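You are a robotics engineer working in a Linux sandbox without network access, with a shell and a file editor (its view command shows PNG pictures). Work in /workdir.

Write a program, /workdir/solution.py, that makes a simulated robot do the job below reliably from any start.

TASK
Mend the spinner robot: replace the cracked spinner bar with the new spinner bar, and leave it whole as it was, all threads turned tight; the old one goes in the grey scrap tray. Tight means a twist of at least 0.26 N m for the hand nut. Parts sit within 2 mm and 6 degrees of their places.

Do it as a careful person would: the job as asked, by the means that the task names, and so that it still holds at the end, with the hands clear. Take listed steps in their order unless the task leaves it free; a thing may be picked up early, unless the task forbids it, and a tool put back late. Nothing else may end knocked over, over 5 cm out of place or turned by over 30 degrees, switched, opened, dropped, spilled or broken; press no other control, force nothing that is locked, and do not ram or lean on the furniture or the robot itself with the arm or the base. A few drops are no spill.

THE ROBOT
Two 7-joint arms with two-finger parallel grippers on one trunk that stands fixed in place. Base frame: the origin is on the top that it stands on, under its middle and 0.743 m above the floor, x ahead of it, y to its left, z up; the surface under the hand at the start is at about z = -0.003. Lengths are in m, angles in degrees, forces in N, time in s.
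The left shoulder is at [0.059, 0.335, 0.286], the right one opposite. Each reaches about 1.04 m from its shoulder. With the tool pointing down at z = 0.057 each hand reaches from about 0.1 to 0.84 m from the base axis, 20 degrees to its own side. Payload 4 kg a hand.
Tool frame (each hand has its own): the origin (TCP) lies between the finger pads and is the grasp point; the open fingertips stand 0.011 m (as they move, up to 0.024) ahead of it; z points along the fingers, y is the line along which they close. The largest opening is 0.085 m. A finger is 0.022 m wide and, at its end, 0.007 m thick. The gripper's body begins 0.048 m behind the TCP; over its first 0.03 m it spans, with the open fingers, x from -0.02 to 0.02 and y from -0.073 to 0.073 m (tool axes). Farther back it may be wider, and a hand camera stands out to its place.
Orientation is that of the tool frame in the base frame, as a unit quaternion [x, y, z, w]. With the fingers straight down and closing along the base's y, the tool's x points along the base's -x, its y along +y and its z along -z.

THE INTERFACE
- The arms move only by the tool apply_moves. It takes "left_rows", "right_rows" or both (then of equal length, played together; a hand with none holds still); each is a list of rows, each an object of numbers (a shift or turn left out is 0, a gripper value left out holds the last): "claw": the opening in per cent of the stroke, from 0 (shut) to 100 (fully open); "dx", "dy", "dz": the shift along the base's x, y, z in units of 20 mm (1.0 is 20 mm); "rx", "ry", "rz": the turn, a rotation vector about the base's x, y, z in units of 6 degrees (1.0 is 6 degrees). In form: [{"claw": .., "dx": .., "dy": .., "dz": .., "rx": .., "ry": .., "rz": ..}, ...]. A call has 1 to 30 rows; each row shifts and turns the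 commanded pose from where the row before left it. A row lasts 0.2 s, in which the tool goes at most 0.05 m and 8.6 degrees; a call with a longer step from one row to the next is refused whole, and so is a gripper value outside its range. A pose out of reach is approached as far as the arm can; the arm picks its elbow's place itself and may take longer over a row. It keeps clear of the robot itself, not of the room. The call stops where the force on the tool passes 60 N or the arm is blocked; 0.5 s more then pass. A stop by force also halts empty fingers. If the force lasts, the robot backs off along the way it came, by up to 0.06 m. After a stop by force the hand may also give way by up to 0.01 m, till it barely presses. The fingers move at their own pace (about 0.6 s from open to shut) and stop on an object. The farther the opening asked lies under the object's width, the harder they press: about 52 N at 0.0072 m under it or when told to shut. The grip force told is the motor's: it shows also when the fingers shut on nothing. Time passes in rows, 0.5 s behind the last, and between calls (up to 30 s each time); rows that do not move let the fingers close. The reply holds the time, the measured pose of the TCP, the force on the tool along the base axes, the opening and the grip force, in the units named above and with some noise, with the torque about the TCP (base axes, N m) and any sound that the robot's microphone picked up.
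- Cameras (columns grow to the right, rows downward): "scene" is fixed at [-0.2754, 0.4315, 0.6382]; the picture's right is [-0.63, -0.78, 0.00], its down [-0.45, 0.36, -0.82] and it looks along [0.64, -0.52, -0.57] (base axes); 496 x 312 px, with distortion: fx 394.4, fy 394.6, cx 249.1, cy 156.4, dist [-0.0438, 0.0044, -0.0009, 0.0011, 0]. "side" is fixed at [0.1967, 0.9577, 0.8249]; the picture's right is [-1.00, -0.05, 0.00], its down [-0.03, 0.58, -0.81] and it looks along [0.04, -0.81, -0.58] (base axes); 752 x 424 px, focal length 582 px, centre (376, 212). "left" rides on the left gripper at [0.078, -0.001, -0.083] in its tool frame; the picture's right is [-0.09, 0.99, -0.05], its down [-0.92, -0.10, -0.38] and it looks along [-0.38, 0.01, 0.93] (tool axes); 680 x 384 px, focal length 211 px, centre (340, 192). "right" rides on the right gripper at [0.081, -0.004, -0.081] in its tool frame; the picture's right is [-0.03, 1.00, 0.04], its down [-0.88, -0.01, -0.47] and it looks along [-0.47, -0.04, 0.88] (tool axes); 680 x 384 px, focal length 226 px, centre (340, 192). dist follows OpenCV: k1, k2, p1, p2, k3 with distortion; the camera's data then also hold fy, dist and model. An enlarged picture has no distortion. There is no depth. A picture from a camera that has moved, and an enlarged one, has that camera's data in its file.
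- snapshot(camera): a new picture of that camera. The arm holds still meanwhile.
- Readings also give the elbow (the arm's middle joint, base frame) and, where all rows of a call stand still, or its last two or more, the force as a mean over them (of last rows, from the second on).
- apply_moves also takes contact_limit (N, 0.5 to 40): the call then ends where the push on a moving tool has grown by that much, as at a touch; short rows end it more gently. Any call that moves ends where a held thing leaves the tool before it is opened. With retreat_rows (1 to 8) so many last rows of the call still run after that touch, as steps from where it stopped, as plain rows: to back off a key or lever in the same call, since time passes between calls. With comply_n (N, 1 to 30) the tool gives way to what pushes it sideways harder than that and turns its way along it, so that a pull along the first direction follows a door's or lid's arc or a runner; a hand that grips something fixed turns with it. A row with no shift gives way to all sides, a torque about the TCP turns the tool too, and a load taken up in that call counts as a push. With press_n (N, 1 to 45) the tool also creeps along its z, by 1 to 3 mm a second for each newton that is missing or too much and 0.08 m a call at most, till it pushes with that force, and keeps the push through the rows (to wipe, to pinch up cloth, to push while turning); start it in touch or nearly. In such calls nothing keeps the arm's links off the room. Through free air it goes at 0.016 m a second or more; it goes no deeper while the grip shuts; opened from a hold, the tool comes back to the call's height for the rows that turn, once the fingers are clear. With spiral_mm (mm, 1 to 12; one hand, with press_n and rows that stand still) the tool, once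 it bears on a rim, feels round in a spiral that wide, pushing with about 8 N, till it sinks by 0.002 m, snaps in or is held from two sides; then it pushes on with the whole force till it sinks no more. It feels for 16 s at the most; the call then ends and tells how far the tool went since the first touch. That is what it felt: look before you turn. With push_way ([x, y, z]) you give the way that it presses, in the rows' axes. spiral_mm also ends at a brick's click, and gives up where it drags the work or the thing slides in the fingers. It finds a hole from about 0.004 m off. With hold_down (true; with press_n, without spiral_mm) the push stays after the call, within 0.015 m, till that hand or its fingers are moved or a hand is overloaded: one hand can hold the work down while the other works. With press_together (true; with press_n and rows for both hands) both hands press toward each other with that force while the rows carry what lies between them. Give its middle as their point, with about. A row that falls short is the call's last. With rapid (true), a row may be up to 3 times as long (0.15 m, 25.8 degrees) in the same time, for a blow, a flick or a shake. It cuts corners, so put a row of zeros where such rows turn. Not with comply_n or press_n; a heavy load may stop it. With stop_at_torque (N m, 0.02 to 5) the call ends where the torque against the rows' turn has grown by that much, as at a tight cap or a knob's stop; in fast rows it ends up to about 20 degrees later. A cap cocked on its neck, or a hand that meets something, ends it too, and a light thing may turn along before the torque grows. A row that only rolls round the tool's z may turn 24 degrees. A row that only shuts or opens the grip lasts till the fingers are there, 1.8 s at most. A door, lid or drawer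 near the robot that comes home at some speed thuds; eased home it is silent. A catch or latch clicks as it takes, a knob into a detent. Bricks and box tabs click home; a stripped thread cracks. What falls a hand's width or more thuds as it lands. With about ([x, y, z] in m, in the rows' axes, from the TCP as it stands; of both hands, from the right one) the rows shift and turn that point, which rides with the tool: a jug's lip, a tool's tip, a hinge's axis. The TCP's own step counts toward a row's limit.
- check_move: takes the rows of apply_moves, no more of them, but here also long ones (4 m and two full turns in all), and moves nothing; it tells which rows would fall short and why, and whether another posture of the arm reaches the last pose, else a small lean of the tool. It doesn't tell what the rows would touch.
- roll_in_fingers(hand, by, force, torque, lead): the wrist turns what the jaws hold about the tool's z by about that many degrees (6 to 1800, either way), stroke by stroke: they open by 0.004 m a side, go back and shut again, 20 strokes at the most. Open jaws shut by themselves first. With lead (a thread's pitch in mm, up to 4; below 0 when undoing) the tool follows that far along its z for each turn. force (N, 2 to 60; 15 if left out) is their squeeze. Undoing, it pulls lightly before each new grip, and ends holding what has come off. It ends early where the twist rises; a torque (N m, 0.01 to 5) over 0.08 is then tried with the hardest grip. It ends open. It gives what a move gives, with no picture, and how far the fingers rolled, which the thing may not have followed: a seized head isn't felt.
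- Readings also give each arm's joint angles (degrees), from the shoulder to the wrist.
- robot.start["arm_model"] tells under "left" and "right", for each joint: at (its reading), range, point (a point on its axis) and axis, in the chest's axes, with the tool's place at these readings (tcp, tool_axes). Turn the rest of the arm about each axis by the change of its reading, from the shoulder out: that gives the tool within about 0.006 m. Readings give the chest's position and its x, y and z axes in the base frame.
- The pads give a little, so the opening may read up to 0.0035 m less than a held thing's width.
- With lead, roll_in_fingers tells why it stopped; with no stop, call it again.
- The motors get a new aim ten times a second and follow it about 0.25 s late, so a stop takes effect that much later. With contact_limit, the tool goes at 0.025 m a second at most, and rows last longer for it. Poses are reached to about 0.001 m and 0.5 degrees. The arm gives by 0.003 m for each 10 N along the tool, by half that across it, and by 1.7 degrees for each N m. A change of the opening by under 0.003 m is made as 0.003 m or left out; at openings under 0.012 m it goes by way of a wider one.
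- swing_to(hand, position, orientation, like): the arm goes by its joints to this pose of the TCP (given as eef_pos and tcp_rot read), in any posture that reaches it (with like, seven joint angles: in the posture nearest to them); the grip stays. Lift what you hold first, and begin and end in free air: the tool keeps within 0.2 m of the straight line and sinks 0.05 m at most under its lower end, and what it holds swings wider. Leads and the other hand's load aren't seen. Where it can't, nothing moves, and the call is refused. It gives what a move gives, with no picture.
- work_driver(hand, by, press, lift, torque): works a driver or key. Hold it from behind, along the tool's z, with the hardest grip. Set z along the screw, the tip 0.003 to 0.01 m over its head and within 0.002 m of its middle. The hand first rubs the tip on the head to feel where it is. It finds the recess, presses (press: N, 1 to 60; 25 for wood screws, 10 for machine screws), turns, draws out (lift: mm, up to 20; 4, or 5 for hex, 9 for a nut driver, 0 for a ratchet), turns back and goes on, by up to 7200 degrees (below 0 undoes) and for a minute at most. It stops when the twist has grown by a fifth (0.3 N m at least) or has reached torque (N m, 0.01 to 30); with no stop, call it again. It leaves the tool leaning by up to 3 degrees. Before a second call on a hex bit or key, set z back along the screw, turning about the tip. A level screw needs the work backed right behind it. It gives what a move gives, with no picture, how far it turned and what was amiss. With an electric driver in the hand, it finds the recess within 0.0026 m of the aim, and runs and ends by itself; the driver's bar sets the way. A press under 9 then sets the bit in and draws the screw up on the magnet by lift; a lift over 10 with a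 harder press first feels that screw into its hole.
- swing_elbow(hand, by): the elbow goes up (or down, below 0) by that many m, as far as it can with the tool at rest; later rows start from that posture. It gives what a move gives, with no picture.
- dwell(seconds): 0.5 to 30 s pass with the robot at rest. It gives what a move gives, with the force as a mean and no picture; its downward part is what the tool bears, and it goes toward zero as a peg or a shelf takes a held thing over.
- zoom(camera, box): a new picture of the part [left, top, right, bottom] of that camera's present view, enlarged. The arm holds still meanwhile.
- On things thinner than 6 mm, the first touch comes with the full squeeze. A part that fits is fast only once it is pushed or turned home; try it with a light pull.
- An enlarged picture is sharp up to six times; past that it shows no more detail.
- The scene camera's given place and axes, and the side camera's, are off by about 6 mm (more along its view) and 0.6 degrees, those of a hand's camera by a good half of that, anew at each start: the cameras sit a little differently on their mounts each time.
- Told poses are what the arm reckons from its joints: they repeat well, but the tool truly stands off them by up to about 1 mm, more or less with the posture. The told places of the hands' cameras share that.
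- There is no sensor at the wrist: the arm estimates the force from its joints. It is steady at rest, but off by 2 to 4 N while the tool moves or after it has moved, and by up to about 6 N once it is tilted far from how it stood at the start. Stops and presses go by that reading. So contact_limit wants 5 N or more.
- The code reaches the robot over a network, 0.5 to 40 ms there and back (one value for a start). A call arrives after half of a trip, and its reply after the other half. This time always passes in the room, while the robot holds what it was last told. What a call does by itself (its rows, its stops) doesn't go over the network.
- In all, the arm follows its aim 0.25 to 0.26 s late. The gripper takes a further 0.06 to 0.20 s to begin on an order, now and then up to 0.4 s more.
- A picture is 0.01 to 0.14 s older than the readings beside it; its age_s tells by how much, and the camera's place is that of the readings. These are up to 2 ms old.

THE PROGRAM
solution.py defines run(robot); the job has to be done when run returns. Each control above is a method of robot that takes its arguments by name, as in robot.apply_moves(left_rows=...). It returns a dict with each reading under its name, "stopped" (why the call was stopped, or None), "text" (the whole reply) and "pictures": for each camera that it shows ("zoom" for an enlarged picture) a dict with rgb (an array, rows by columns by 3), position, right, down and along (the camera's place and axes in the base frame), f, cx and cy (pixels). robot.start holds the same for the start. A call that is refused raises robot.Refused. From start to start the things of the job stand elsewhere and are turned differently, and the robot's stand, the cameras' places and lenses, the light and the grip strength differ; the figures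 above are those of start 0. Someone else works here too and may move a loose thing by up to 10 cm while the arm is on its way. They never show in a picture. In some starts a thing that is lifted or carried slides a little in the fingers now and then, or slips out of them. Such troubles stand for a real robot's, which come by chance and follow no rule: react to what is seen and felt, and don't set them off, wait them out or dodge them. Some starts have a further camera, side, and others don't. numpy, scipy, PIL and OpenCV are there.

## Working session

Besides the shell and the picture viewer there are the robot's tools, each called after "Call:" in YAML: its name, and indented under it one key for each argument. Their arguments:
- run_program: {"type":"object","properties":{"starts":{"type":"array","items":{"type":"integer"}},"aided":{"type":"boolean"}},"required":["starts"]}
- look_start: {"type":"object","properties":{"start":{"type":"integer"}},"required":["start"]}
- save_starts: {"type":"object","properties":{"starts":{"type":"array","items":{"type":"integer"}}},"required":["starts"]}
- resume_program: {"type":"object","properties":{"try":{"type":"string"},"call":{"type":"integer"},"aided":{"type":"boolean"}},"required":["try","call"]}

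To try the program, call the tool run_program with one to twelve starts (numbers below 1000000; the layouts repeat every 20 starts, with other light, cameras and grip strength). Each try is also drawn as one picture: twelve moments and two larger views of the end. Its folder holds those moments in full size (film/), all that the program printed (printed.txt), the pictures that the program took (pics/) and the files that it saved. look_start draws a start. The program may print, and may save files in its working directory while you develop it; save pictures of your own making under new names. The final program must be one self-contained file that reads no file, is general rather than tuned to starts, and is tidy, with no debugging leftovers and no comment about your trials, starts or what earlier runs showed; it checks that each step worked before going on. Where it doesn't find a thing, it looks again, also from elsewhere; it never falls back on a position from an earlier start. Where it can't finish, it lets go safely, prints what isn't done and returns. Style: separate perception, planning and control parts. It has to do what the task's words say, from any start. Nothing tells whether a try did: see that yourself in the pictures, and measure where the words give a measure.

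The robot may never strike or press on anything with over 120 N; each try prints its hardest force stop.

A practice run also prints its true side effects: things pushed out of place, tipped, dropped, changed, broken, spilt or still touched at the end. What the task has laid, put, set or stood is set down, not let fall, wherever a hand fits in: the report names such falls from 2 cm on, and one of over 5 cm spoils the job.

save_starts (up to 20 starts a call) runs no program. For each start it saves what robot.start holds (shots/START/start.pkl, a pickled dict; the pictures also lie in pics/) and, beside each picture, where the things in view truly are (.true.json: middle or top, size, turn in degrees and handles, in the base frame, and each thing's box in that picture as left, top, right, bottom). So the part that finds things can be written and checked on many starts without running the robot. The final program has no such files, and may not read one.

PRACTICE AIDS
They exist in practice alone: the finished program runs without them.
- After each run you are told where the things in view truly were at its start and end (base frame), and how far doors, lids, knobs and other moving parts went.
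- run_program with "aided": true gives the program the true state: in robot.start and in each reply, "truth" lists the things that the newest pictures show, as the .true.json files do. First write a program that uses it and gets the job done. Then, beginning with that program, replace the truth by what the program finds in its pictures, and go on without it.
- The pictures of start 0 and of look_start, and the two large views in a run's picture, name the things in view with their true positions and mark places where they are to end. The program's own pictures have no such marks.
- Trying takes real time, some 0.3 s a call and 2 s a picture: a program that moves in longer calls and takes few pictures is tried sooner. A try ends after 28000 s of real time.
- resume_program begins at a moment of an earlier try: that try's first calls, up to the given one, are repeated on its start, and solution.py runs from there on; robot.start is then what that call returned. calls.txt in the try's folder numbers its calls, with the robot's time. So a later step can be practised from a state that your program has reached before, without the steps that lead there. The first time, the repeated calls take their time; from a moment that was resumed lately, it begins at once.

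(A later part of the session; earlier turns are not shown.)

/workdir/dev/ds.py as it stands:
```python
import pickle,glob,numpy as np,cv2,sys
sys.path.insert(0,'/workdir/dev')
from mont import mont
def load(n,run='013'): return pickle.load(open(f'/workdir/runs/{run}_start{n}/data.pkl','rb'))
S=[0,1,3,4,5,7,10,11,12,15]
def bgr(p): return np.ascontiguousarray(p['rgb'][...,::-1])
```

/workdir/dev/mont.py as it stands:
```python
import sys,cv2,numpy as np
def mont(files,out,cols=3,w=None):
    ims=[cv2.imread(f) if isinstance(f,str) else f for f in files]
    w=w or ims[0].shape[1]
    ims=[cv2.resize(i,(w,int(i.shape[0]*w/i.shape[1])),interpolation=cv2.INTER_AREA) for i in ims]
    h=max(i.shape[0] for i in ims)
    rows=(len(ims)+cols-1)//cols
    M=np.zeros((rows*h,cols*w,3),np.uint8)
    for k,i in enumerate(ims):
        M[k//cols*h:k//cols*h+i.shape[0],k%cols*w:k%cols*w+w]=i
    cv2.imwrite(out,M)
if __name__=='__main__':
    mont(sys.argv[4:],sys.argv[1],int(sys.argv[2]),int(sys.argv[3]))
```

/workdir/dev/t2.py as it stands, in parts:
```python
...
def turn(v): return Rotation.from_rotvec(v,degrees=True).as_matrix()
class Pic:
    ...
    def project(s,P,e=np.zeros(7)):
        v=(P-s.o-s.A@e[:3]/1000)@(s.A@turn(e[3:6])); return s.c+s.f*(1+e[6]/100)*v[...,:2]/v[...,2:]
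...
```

View /workdir/dev/a.png

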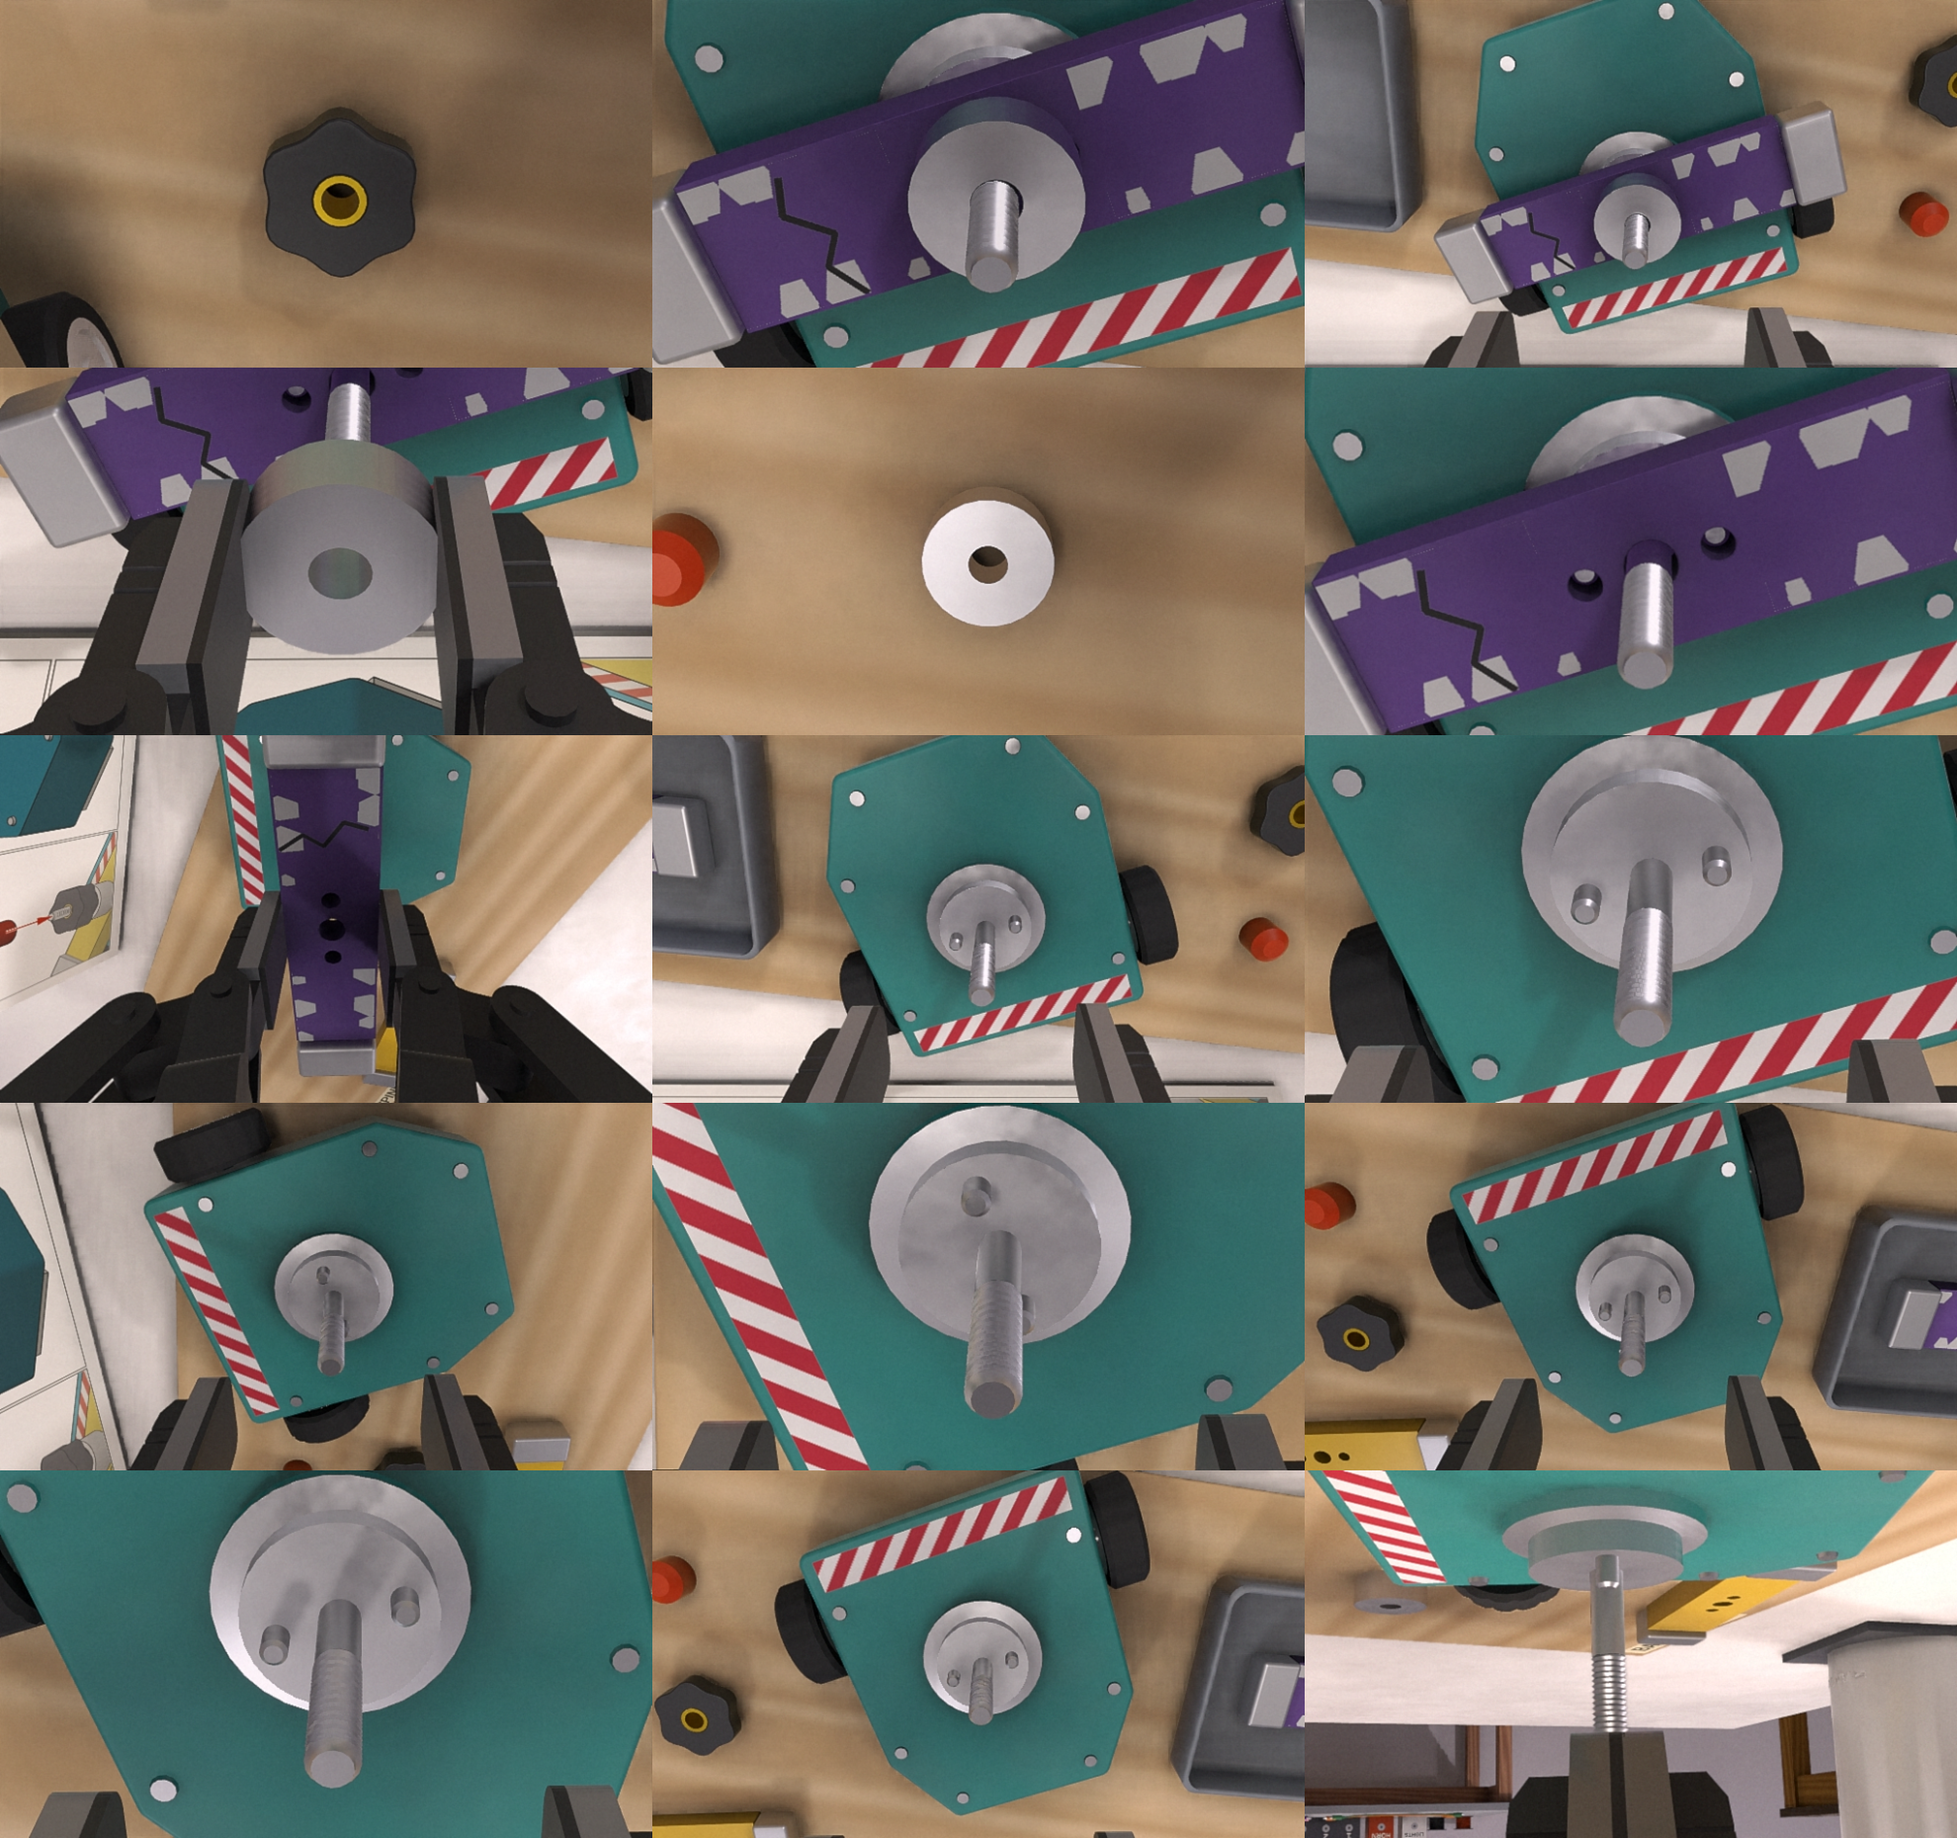

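Call:
save_starts:
  starts: [20,23,1004,5007]

```text
shots/20: start.pkl, pics/000_scene.true.json, pics/000_right.true.json, pics/000_left.true.json, pics/000_side.true.json
shots/23: start.pkl, pics/000_scene.true.json, pics/000_right.true.json, pics/000_left.true.json, pics/000_side.true.json
shots/1004: start.pkl, pics/000_scene.true.json, pics/000_right.true.json, pics/000_left.true.json, pics/000_side.true.json
shots/5007: start.pkl, pics/000_scene.true.json, pics/000_right.true.json, pics/000_left.true.json, pics/000_side.true.json
```

```bash
cd /workdir && cat dev/truths.py; python3 - <<'E'
import json,glob
for n in list(range(20))+[20,23,1004,5007]:
    T={}
    for f in glob.glob(f'shots/{n}/pics/*.true.json')+glob.glob(f'shots/{n}/*.true.json'):
        j=json.load(open(f)); j=j if isinstance(j,list) else j.get('things',[])
        for t in j: T[t['name']]=t
    g=lambda k,*a:[T.get(k,{}).get(x) for x in a]
    print(n,g('new spinner bar','centre','yaw','tilt'),g('cracked spinner bar','centre','yaw'),g('hand nut','yaw'),g('scrap tray','centre','size','yaw'))
E
```

```text
import json,glob,pickle
for s in range(20):
    T={}
    for f in glob.glob(f'shots/{s}/pics/*.true.json'):
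        for t in json.load(open(f))['things']: T[t['name']]=t
    d=pickle.load(open(f'shots/{s}/start.pkl','rb'))
    print('==',s,list(d['pictures']),d['left_eef_pos'],d['right_eef_pos'],d['pictures']['scene']['position'])
    for n,t in sorted(T.items()):
        print('  ',n,t.get('centre',t.get('top')),t['size'],t['yaw'],t.get('tilt'),t.get('foot_top_z'),t.get('handles',''))
0 [[0.223, 0.175, 0.011], -124.0, 8] [[0.361, 0.006, 0.063], -48.0] [-48.0] [[0.362, -0.211, 0.018], [0.215, 0.095, 0.025], 73.0]
1 [None, None, None] [None, None] [None] [None, None, None]
2 [[0.248, 0.187, 0.011], -89.0, 0] [[0.355, 0.021, 0.06], -94.0] [-94.0] [[0.323, -0.166, 0.017], [0.189, 0.094, 0.026], 84.0]
3 [[0.291, 0.209, 0.016], -3.0, 0] [[0.313, -0.053, 0.067], -69.0] [-69.0] [[0.368, -0.281, 0.022], [0.203, 0.084, 0.027], -96.0]
4 [[0.337, 0.209, 0.008], 145.0, 0] [[0.353, -0.049, 0.06], -117.0] [-117.0] [[0.387, -0.245, 0.013], [0.189, 0.091, 0.028], 97.0]
5 [[0.183, 0.199, 0.012], 58.0, 0] [[0.269, 0.001, 0.062], -78.0] [-78.0] [[0.353, -0.214, 0.017], [0.207, 0.091, 0.025], 101.0]
6 [[0.21, 0.114, 0.015], -163.0, 0] [[0.295, -0.095, 0.066], -78.0] [-78.0] [[0.382, -0.279, 0.02], [0.216, 0.094, 0.027], -83.0]
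7 [[0.364, 0.377, 0.015], 178.0, 0] [[0.36, 0.141, 0.065], -92.0] [-92.0] [[0.352, -0.11, 0.021], [0.191, 0.092, 0.027], 83.0]
8 [[0.355, 0.206, 0.013], -126.0, 0] [[0.373, 0.029, 0.064], -89.0] [-89.0] [[0.383, -0.176, 0.018], [0.191, 0.094, 0.026], 79.0]
9 [[0.233, 0.202, 0.008], 13.0, 0] [[0.378, -0.004, 0.06], -86.0] [-86.0] [[0.396, -0.237, 0.014], [0.188, 0.094, 0.028], -98.0]
10 [[0.265, 0.25, 0.009], -91.0, 0] [[0.387, 0.223, 0.057], -107.0] [-107.0] [[0.396, -0.042, 0.015], [0.211, 0.088, 0.027], 78.0]
11 [[0.307, 0.32, 0.012], 47.0, 0] [[0.373, 0.107, 0.062], -78.0] [-78.0] [[0.399, -0.102, 0.018], [0.202, 0.094, 0.027], 79.0]
12 [None, None, None] [None, None] [None] [None, None, None]
13 [[0.204, 0.235, 0.008], 80.0, 0] [[0.36, 0.004, 0.06], -76.0] [-76.0] [[0.378, -0.24, 0.014], [0.212, 0.095, 0.028], 90.0]
14 [[0.322, 0.226, 0.006], 29.0, 0] [[0.303, -0.012, 0.055], -82.0] [-82.0] [[0.362, -0.205, 0.011], [0.207, 0.09, 0.024], 108.0]
15 [[0.31, 0.356, 0.01], 12.0, 0] [[0.4, 0.091, 0.06], -91.0] [-91.0] [[0.393, -0.144, 0.016], [0.193, 0.092, 0.026], 86.0]
16 [[0.25, 0.282, 0.01], -103.0, 0] [[0.333, 0.085, 0.062], -121.0] [-121.0] [[0.362, -0.162, 0.015], [0.199, 0.093, 0.026], 104.0]
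17 [[0.306, 0.223, 0.013], -6.0, 0] [[0.366, -0.028, 0.064], -77.0] [-77.0] [[0.442, -0.255, 0.019], [0.189, 0.084, 0.028], 103.0]
18 [[0.265, 0.198, 0.016], 92.0, 0] [[0.31, -0.028, 0.067], -70.0] [-70.0] [[0.378, -0.272, 0.021], [0.202, 0.089, 0.025], 97.0]
19 [[0.284, 0.255, 0.012], -4.0, 0] [[0.318, 0.07, 0.062], -124.0] [-124.0] [[0.343, -0.162, 0.017], [0.203, 0.088, 0.025], -86.0]
20 [[0.223, 0.175, 0.011], -124.0, 8] [[0.361, 0.006, 0.063], -48.0] [-48.0] [[0.362, -0.211, 0.018], [0.215, 0.095, 0.025], 73.0]
23 [[0.291, 0.209, 0.016], -3.0, 0] [[0.313, -0.053, 0.067], -69.0] [-69.0] [[0.368, -0.281, 0.022], [0.203, 0.084, 0.027], -96.0]
1004 [[0.337, 0.209, 0.008], 145.0, 0] [[0.353, -0.049, 0.06], -117.0] [-117.0] [[0.387, -0.245, 0.013], [0.189, 0.091, 0.028], 97.0]
5007 [[0.364, 0.377, 0.015], 178.0, 0] [[0.36, 0.141, 0.065], -92.0] [-92.0] [[0.352, -0.11, 0.021], [0.191, 0.092, 0.027], 83.0]
```

```bash
cd /workdir && cat > src/10_geometry.py <<'E'
"""Replace the cracked bar of a spinner robot.

The shaft carries, from the top down, a push-fit cap, a hand nut, a collar and the bar.
They come off in that order, the old bar goes into the scrap tray, and the new bar and
the three small parts go on in the reverse order.

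Lengths are in metres, angles in degrees and forces in newtons, in the base frame.
"""
from dataclasses import dataclass
from functools import cached_property
from itertools import combinations, permutations, product

import cv2
import numpy as np
from scipy import ndimage
from scipy.optimize import least_squares
from scipy.spatial.transform import Rotation

MM = 0.001
UP = np.array([0.0, 0.0, 1.0])


class Failure(Exception):
    """A step cannot be completed."""


# ======================================================================================
# Geometry
# ======================================================================================

def wrap(angle, period=360.0):
    return (angle + period / 2) % period - period / 2


def along(heading):
    """Level unit vector(s) toward a heading."""
    radians = np.radians(heading)
    return np.stack([np.cos(radians), np.sin(radians), np.zeros_like(radians)], axis=-1)


def bearing(vector):
    return float(np.degrees(np.arctan2(vector[1], vector[0])))


def length(vectors):
    return np.linalg.norm(vectors, axis=-1)


def rotation(vector):
    return Rotation.from_rotvec(vector, degrees=True).as_matrix()


def rotation_vector(matrix):
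    return Rotation.from_matrix(matrix).as_rotvec(degrees=True)


class Pose:
    """A frame. `pose @ other` chains frames, and `pose @ points` maps points out of it."""

    def __init__(self, position=(0, 0, 0), axes=np.eye(3)):
        self.position = np.array(position, float)
        self.axes = np.array(axes, float)

    @classmethod
    def level(cls, position, yaw=0.0):
        return cls(position, rotation(UP * yaw))

    def __matmul__(self, other):
        if isinstance(other, Pose):
            return Pose(self @ other.position, self.axes @ other.axes)
        return np.asarray(other) @ self.axes.T + self.position

    @property
    def inverse(self):
        return Pose(-self.position @ self.axes, self.axes.T)

    @property
    def z(self):
        return float(self.position[2])

    @property
    def tilt(self):
        return float(np.degrees(np.arccos(np.clip(self.axes[2, 2], -1, 1))))

    @property
    def lean(self):
        """The level rotation vector that tips the vertical onto this frame's z."""
        hinge = np.cross(UP, self.axes[:, 2])
        return hinge / max(length(hinge), 1e-12) * self.tilt

    @property
    def yaw(self):
        return bearing(rotation(-self.lean) @ self.axes[:, 0])

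    def shifted(self, shift):
        return Pose(self.position + shift, self.axes)

    def at_height(self, z):
        return self.shifted(UP * (z - self.z))

    def nudged(self, change):
        """Moved in its own axes by three shifts (mm) and three turns."""
        return self @ Pose(np.asarray(change[:3]) * MM, rotation(change[3:6]))


def box_corners(low, high):
    return np.array(list(product(*zip(low, high))))

E
cat > dev/t4.py <<'E'
from t2 import *
import json
def pic(run,k):
    j=json.load(open(f'runs/{run}/pics/{k:03d}_zoom.json')); j['rgb']=cv2.imread(f'runs/{run}/pics/{k:03d}_zoom.png')[...,::-1]; return j
print({k:v for k,v in pic('007_start2',127).items() if k!='rgb'})
E
python3 dev/t4.py; python3 dev/mont.py dev/a.png 2 990 runs/007_start2/pics/111_zoom.png runs/007_start2/pics/196_zoom.png runs/004_start2/pics/049_zoom.png runs/004_start2/pics/051_zoom.png runs/004_start2/pics/011_zoom.png runs/004_start2/pics/013_zoom.png
```

```text
{'position': [0.2806, 0.0261, 0.2386], 'right': [-0.0107, 0.9995, 0.0296], 'down': [0.8989, -0.0034, 0.438], 'along': [0.438, 0.0313, -0.8985], 'f': 578.1, 'cx': 372.5, 'cy': 246.9, 'age_s': 0.033}
```

View /workdir/dev/a.png

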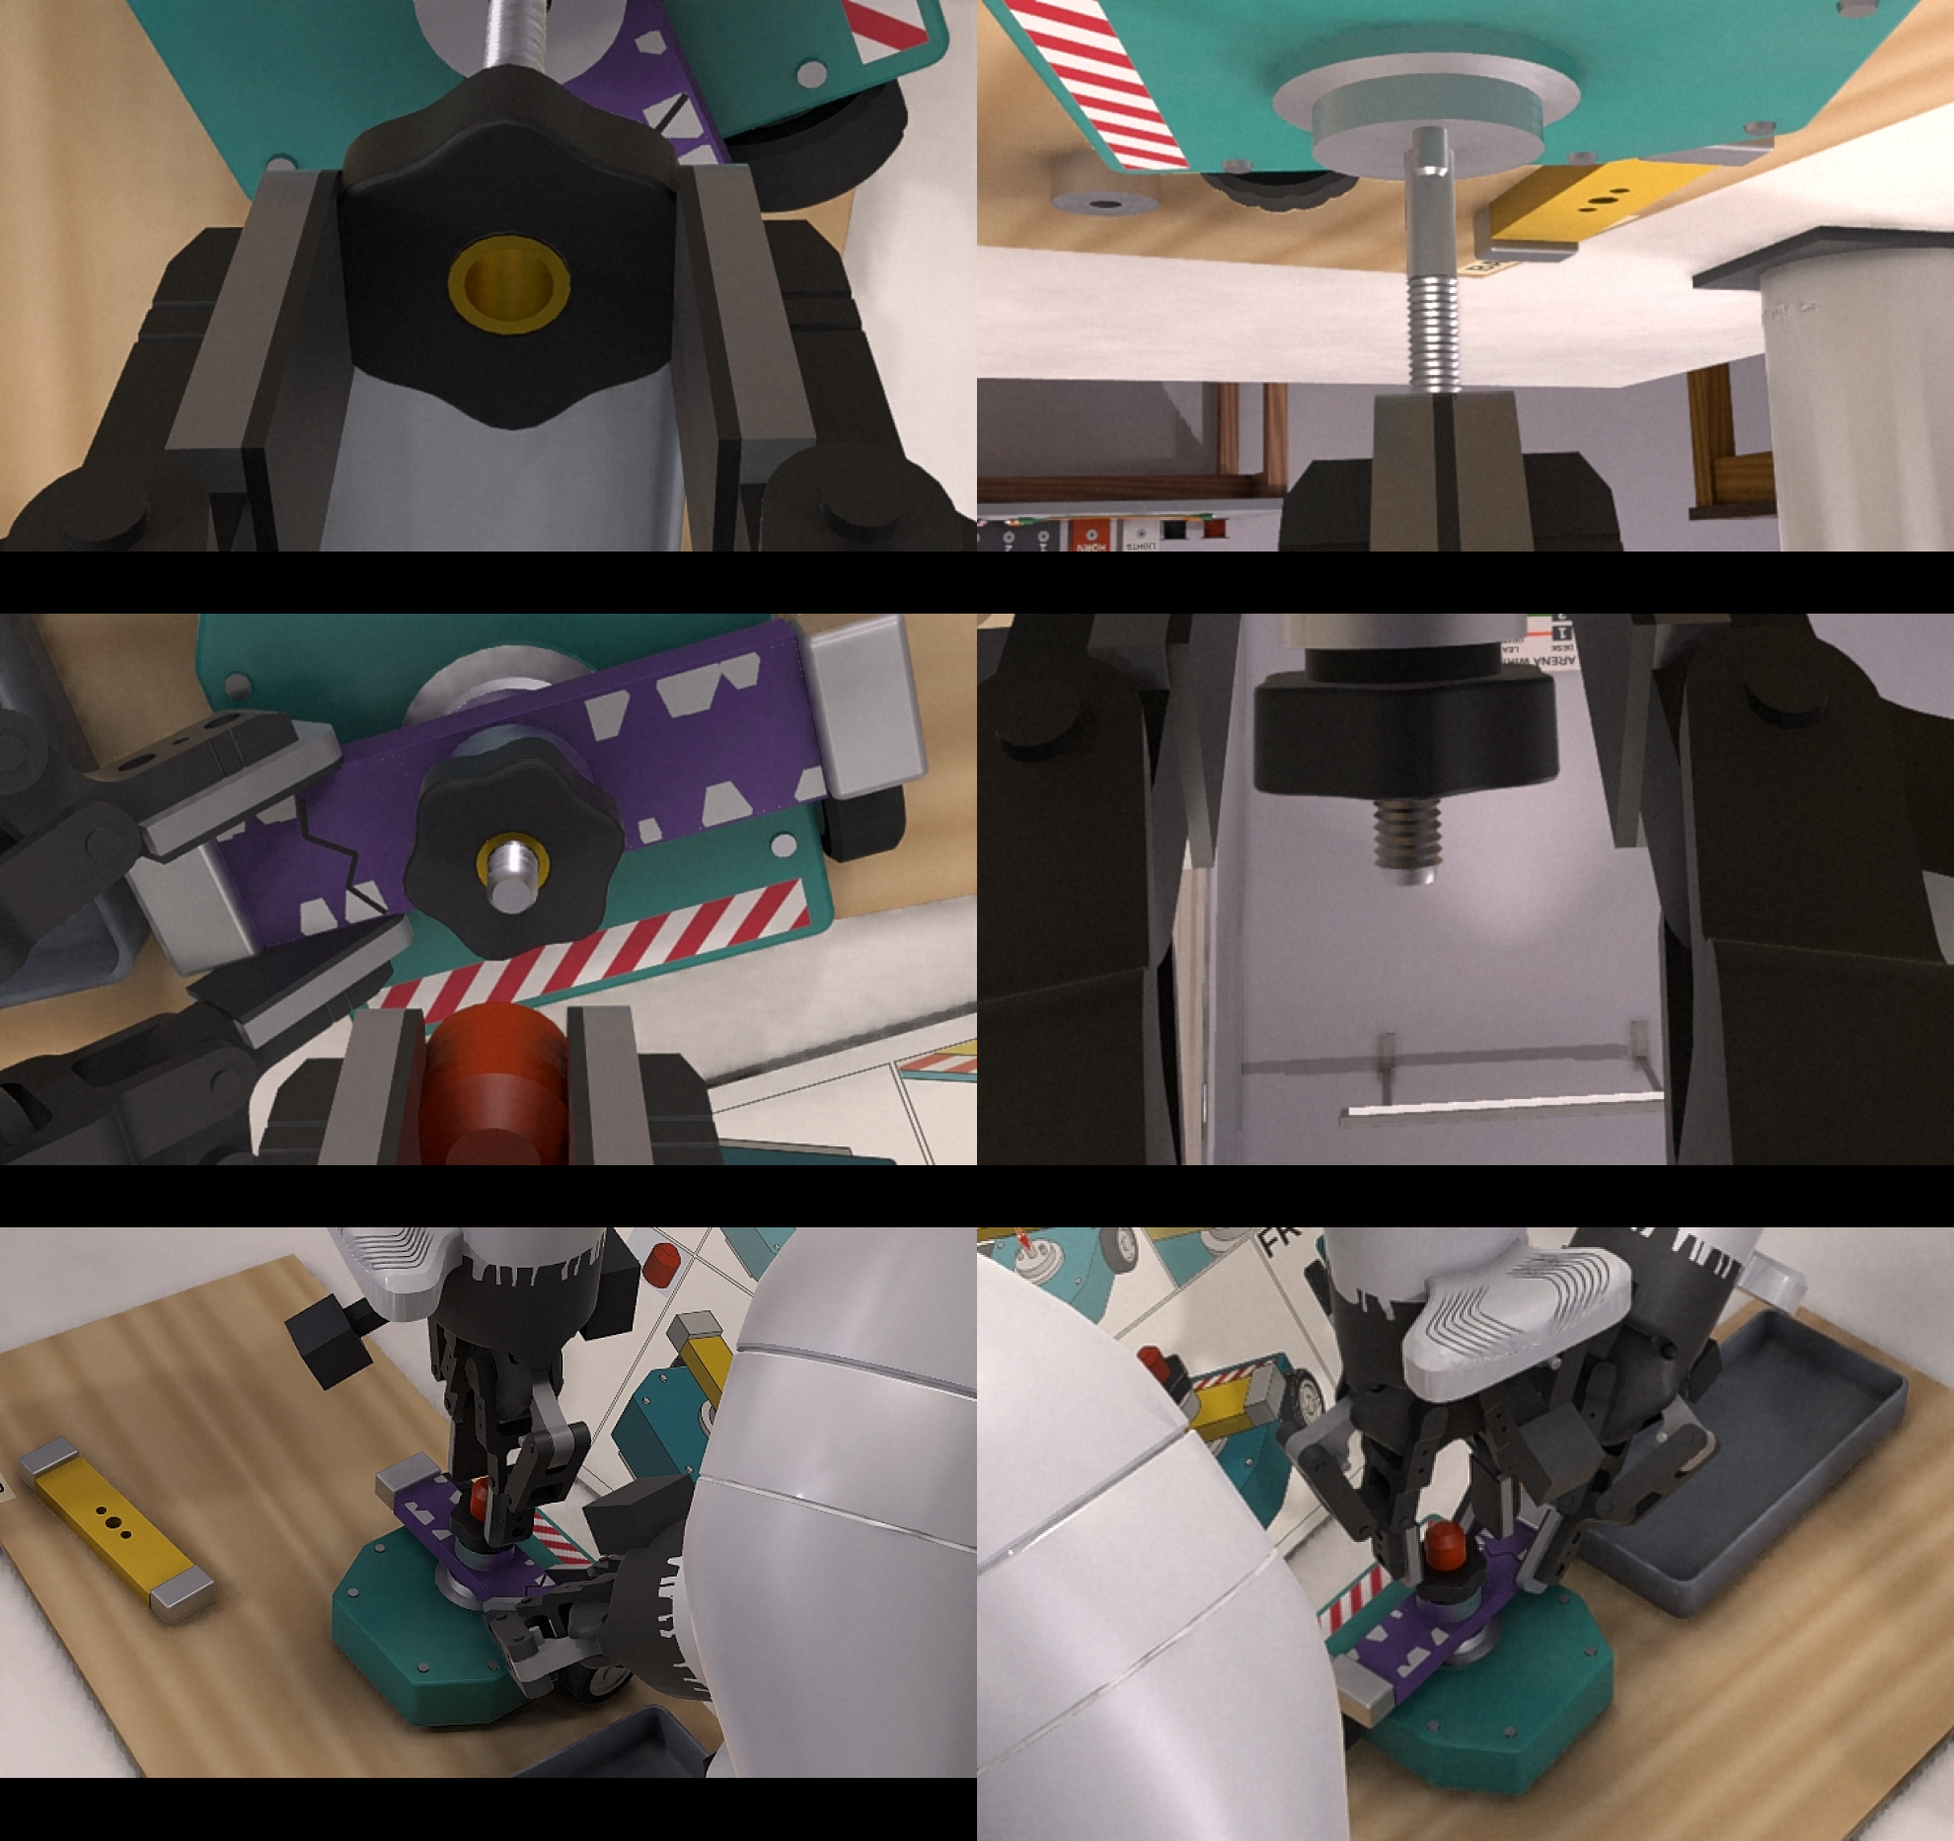

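```bash
cd /workdir && cat > dev/t5.py <<'E'
from t2 import *
def white(rgb):
    x=rgb.reshape(-1,3).astype(float); v=x.min(1); x=x[v>np.percentile(v,50)]; w=np.median(x/x.mean(1,keepdims=True),0); return w
def hsv(c): return cv2.cvtColor(np.float32(c).reshape(1,1,3),cv2.COLOR_RGB2HSV).ravel()
ims=[]
for n in S:
    D=load(n); w=white(D['over']['rgb']); p=Pic(D['overz']); p.rgb/=w; med=np.median(p.rgb.max(2)); p.rgb/=med
    ims.append(np.clip(p.rgb[...,::-1]*170,0,255).astype(np.uint8))
    if n==1: continue
    T={t['name']:t for t in D['over']['truth']}
    def col(p,name,off):
        t=T[name]; u=p.project(np.array(t['centre'])+turn([0,0,t['yaw']])@np.array(off)).round().astype(int)
        h=hsv(np.median(p.rgb[u[1]-2:u[1]+3,u[0]-2:u[0]+3].reshape(-1,3),0)); return '%3d %.2f %.2f'%tuple(h)
    print(n,w,'| teal',col(p,'cracked spinner bar',[0,-.045,-.018]),'| pur',col(p,'cracked spinner bar',[-.035,0,0.003]),'| red',col(p,'cracked spinner bar',[0,0,.048]),'| yel',col(p,'new spinner bar',[.03,0,.003]),'| tray',col(p,'scrap tray',[0,0,0]),'| wood',col(p,'spinner work board',[-.15,.08,0]),'|',col(p,'spinner work board',[.25,-.1,0]))
mont(ims,'dev/a.png',3,660)
E
python3 dev/t5.py
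```

```text
0 [1.   1.04 0.96] | teal 181 0.52 0.61 | pur 271 0.50 0.54 | red   6 0.75 0.95 | yel  39 0.58 1.15 | tray 268 0.07 0.56 | wood  29 0.40 1.00 |  29 0.38 1.05
3 [1.05 1.01 0.94] | teal 186 0.57 0.86 | pur 265 0.41 0.65 | red 357 0.62 1.03 | yel  49 0.66 1.08 | tray 208 0.09 0.71 | wood  39 0.31 1.14 |  38 0.31 1.14
4 [1.02 1.03 0.95] | teal 193 0.55 0.73 | pur 269 0.52 0.71 | red 358 0.81 1.04 | yel  35 0.72 1.13 | tray 273 0.15 0.63 | wood  22 0.45 1.07 |  23 0.47 1.02
5 [1.07 0.98 0.94] | teal 175 0.47 0.79 | pur 274 0.38 0.64 | red  13 0.74 1.08 | yel  52 0.75 1.19 | tray 120 0.04 0.66 | wood  44 0.50 1.00 |  43 0.50 1.08
7 [1.04 1.   0.96] | teal 176 0.57 0.74 | pur 269 0.48 0.63 | red 348 0.84 0.99 | yel  42 0.84 1.07 | tray 246 0.07 0.76 | wood  31 0.40 0.80 |  32 0.41 1.00
10 [1.03 1.03 0.94] | teal 175 0.49 0.71 | pur 263 0.49 0.69 | red 357 0.64 1.19 | yel  37 0.75 1.22 | tray 230 0.07 0.67 | wood  28 0.34 0.88 |  28 0.31 1.05
11 [1.01 1.07 0.91] | teal 190 0.55 0.72 | pur 259 0.54 0.63 | red 347 0.68 1.10 | yel  49 0.75 0.99 | tray 224 0.21 0.70 | wood  42 0.34 0.87 |  41 0.27 1.02
12 [1.04 0.99 0.98] | teal 190 0.53 0.78 | pur 253 0.46 0.69 | red 350 0.65 0.96 | yel  48 0.63 1.28 | tray 207 0.21 0.61 | wood 190 0.52 0.48 |  36 0.29 1.03
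15 [1.08 0.98 0.94] | teal 182 0.53 0.80 | pur 268 0.41 0.65 | red 357 0.80 0.96 | yel  51 0.72 0.94 | tray 209 0.10 0.57 | wood  33 0.35 0.93 |  35 0.34 1.05
```

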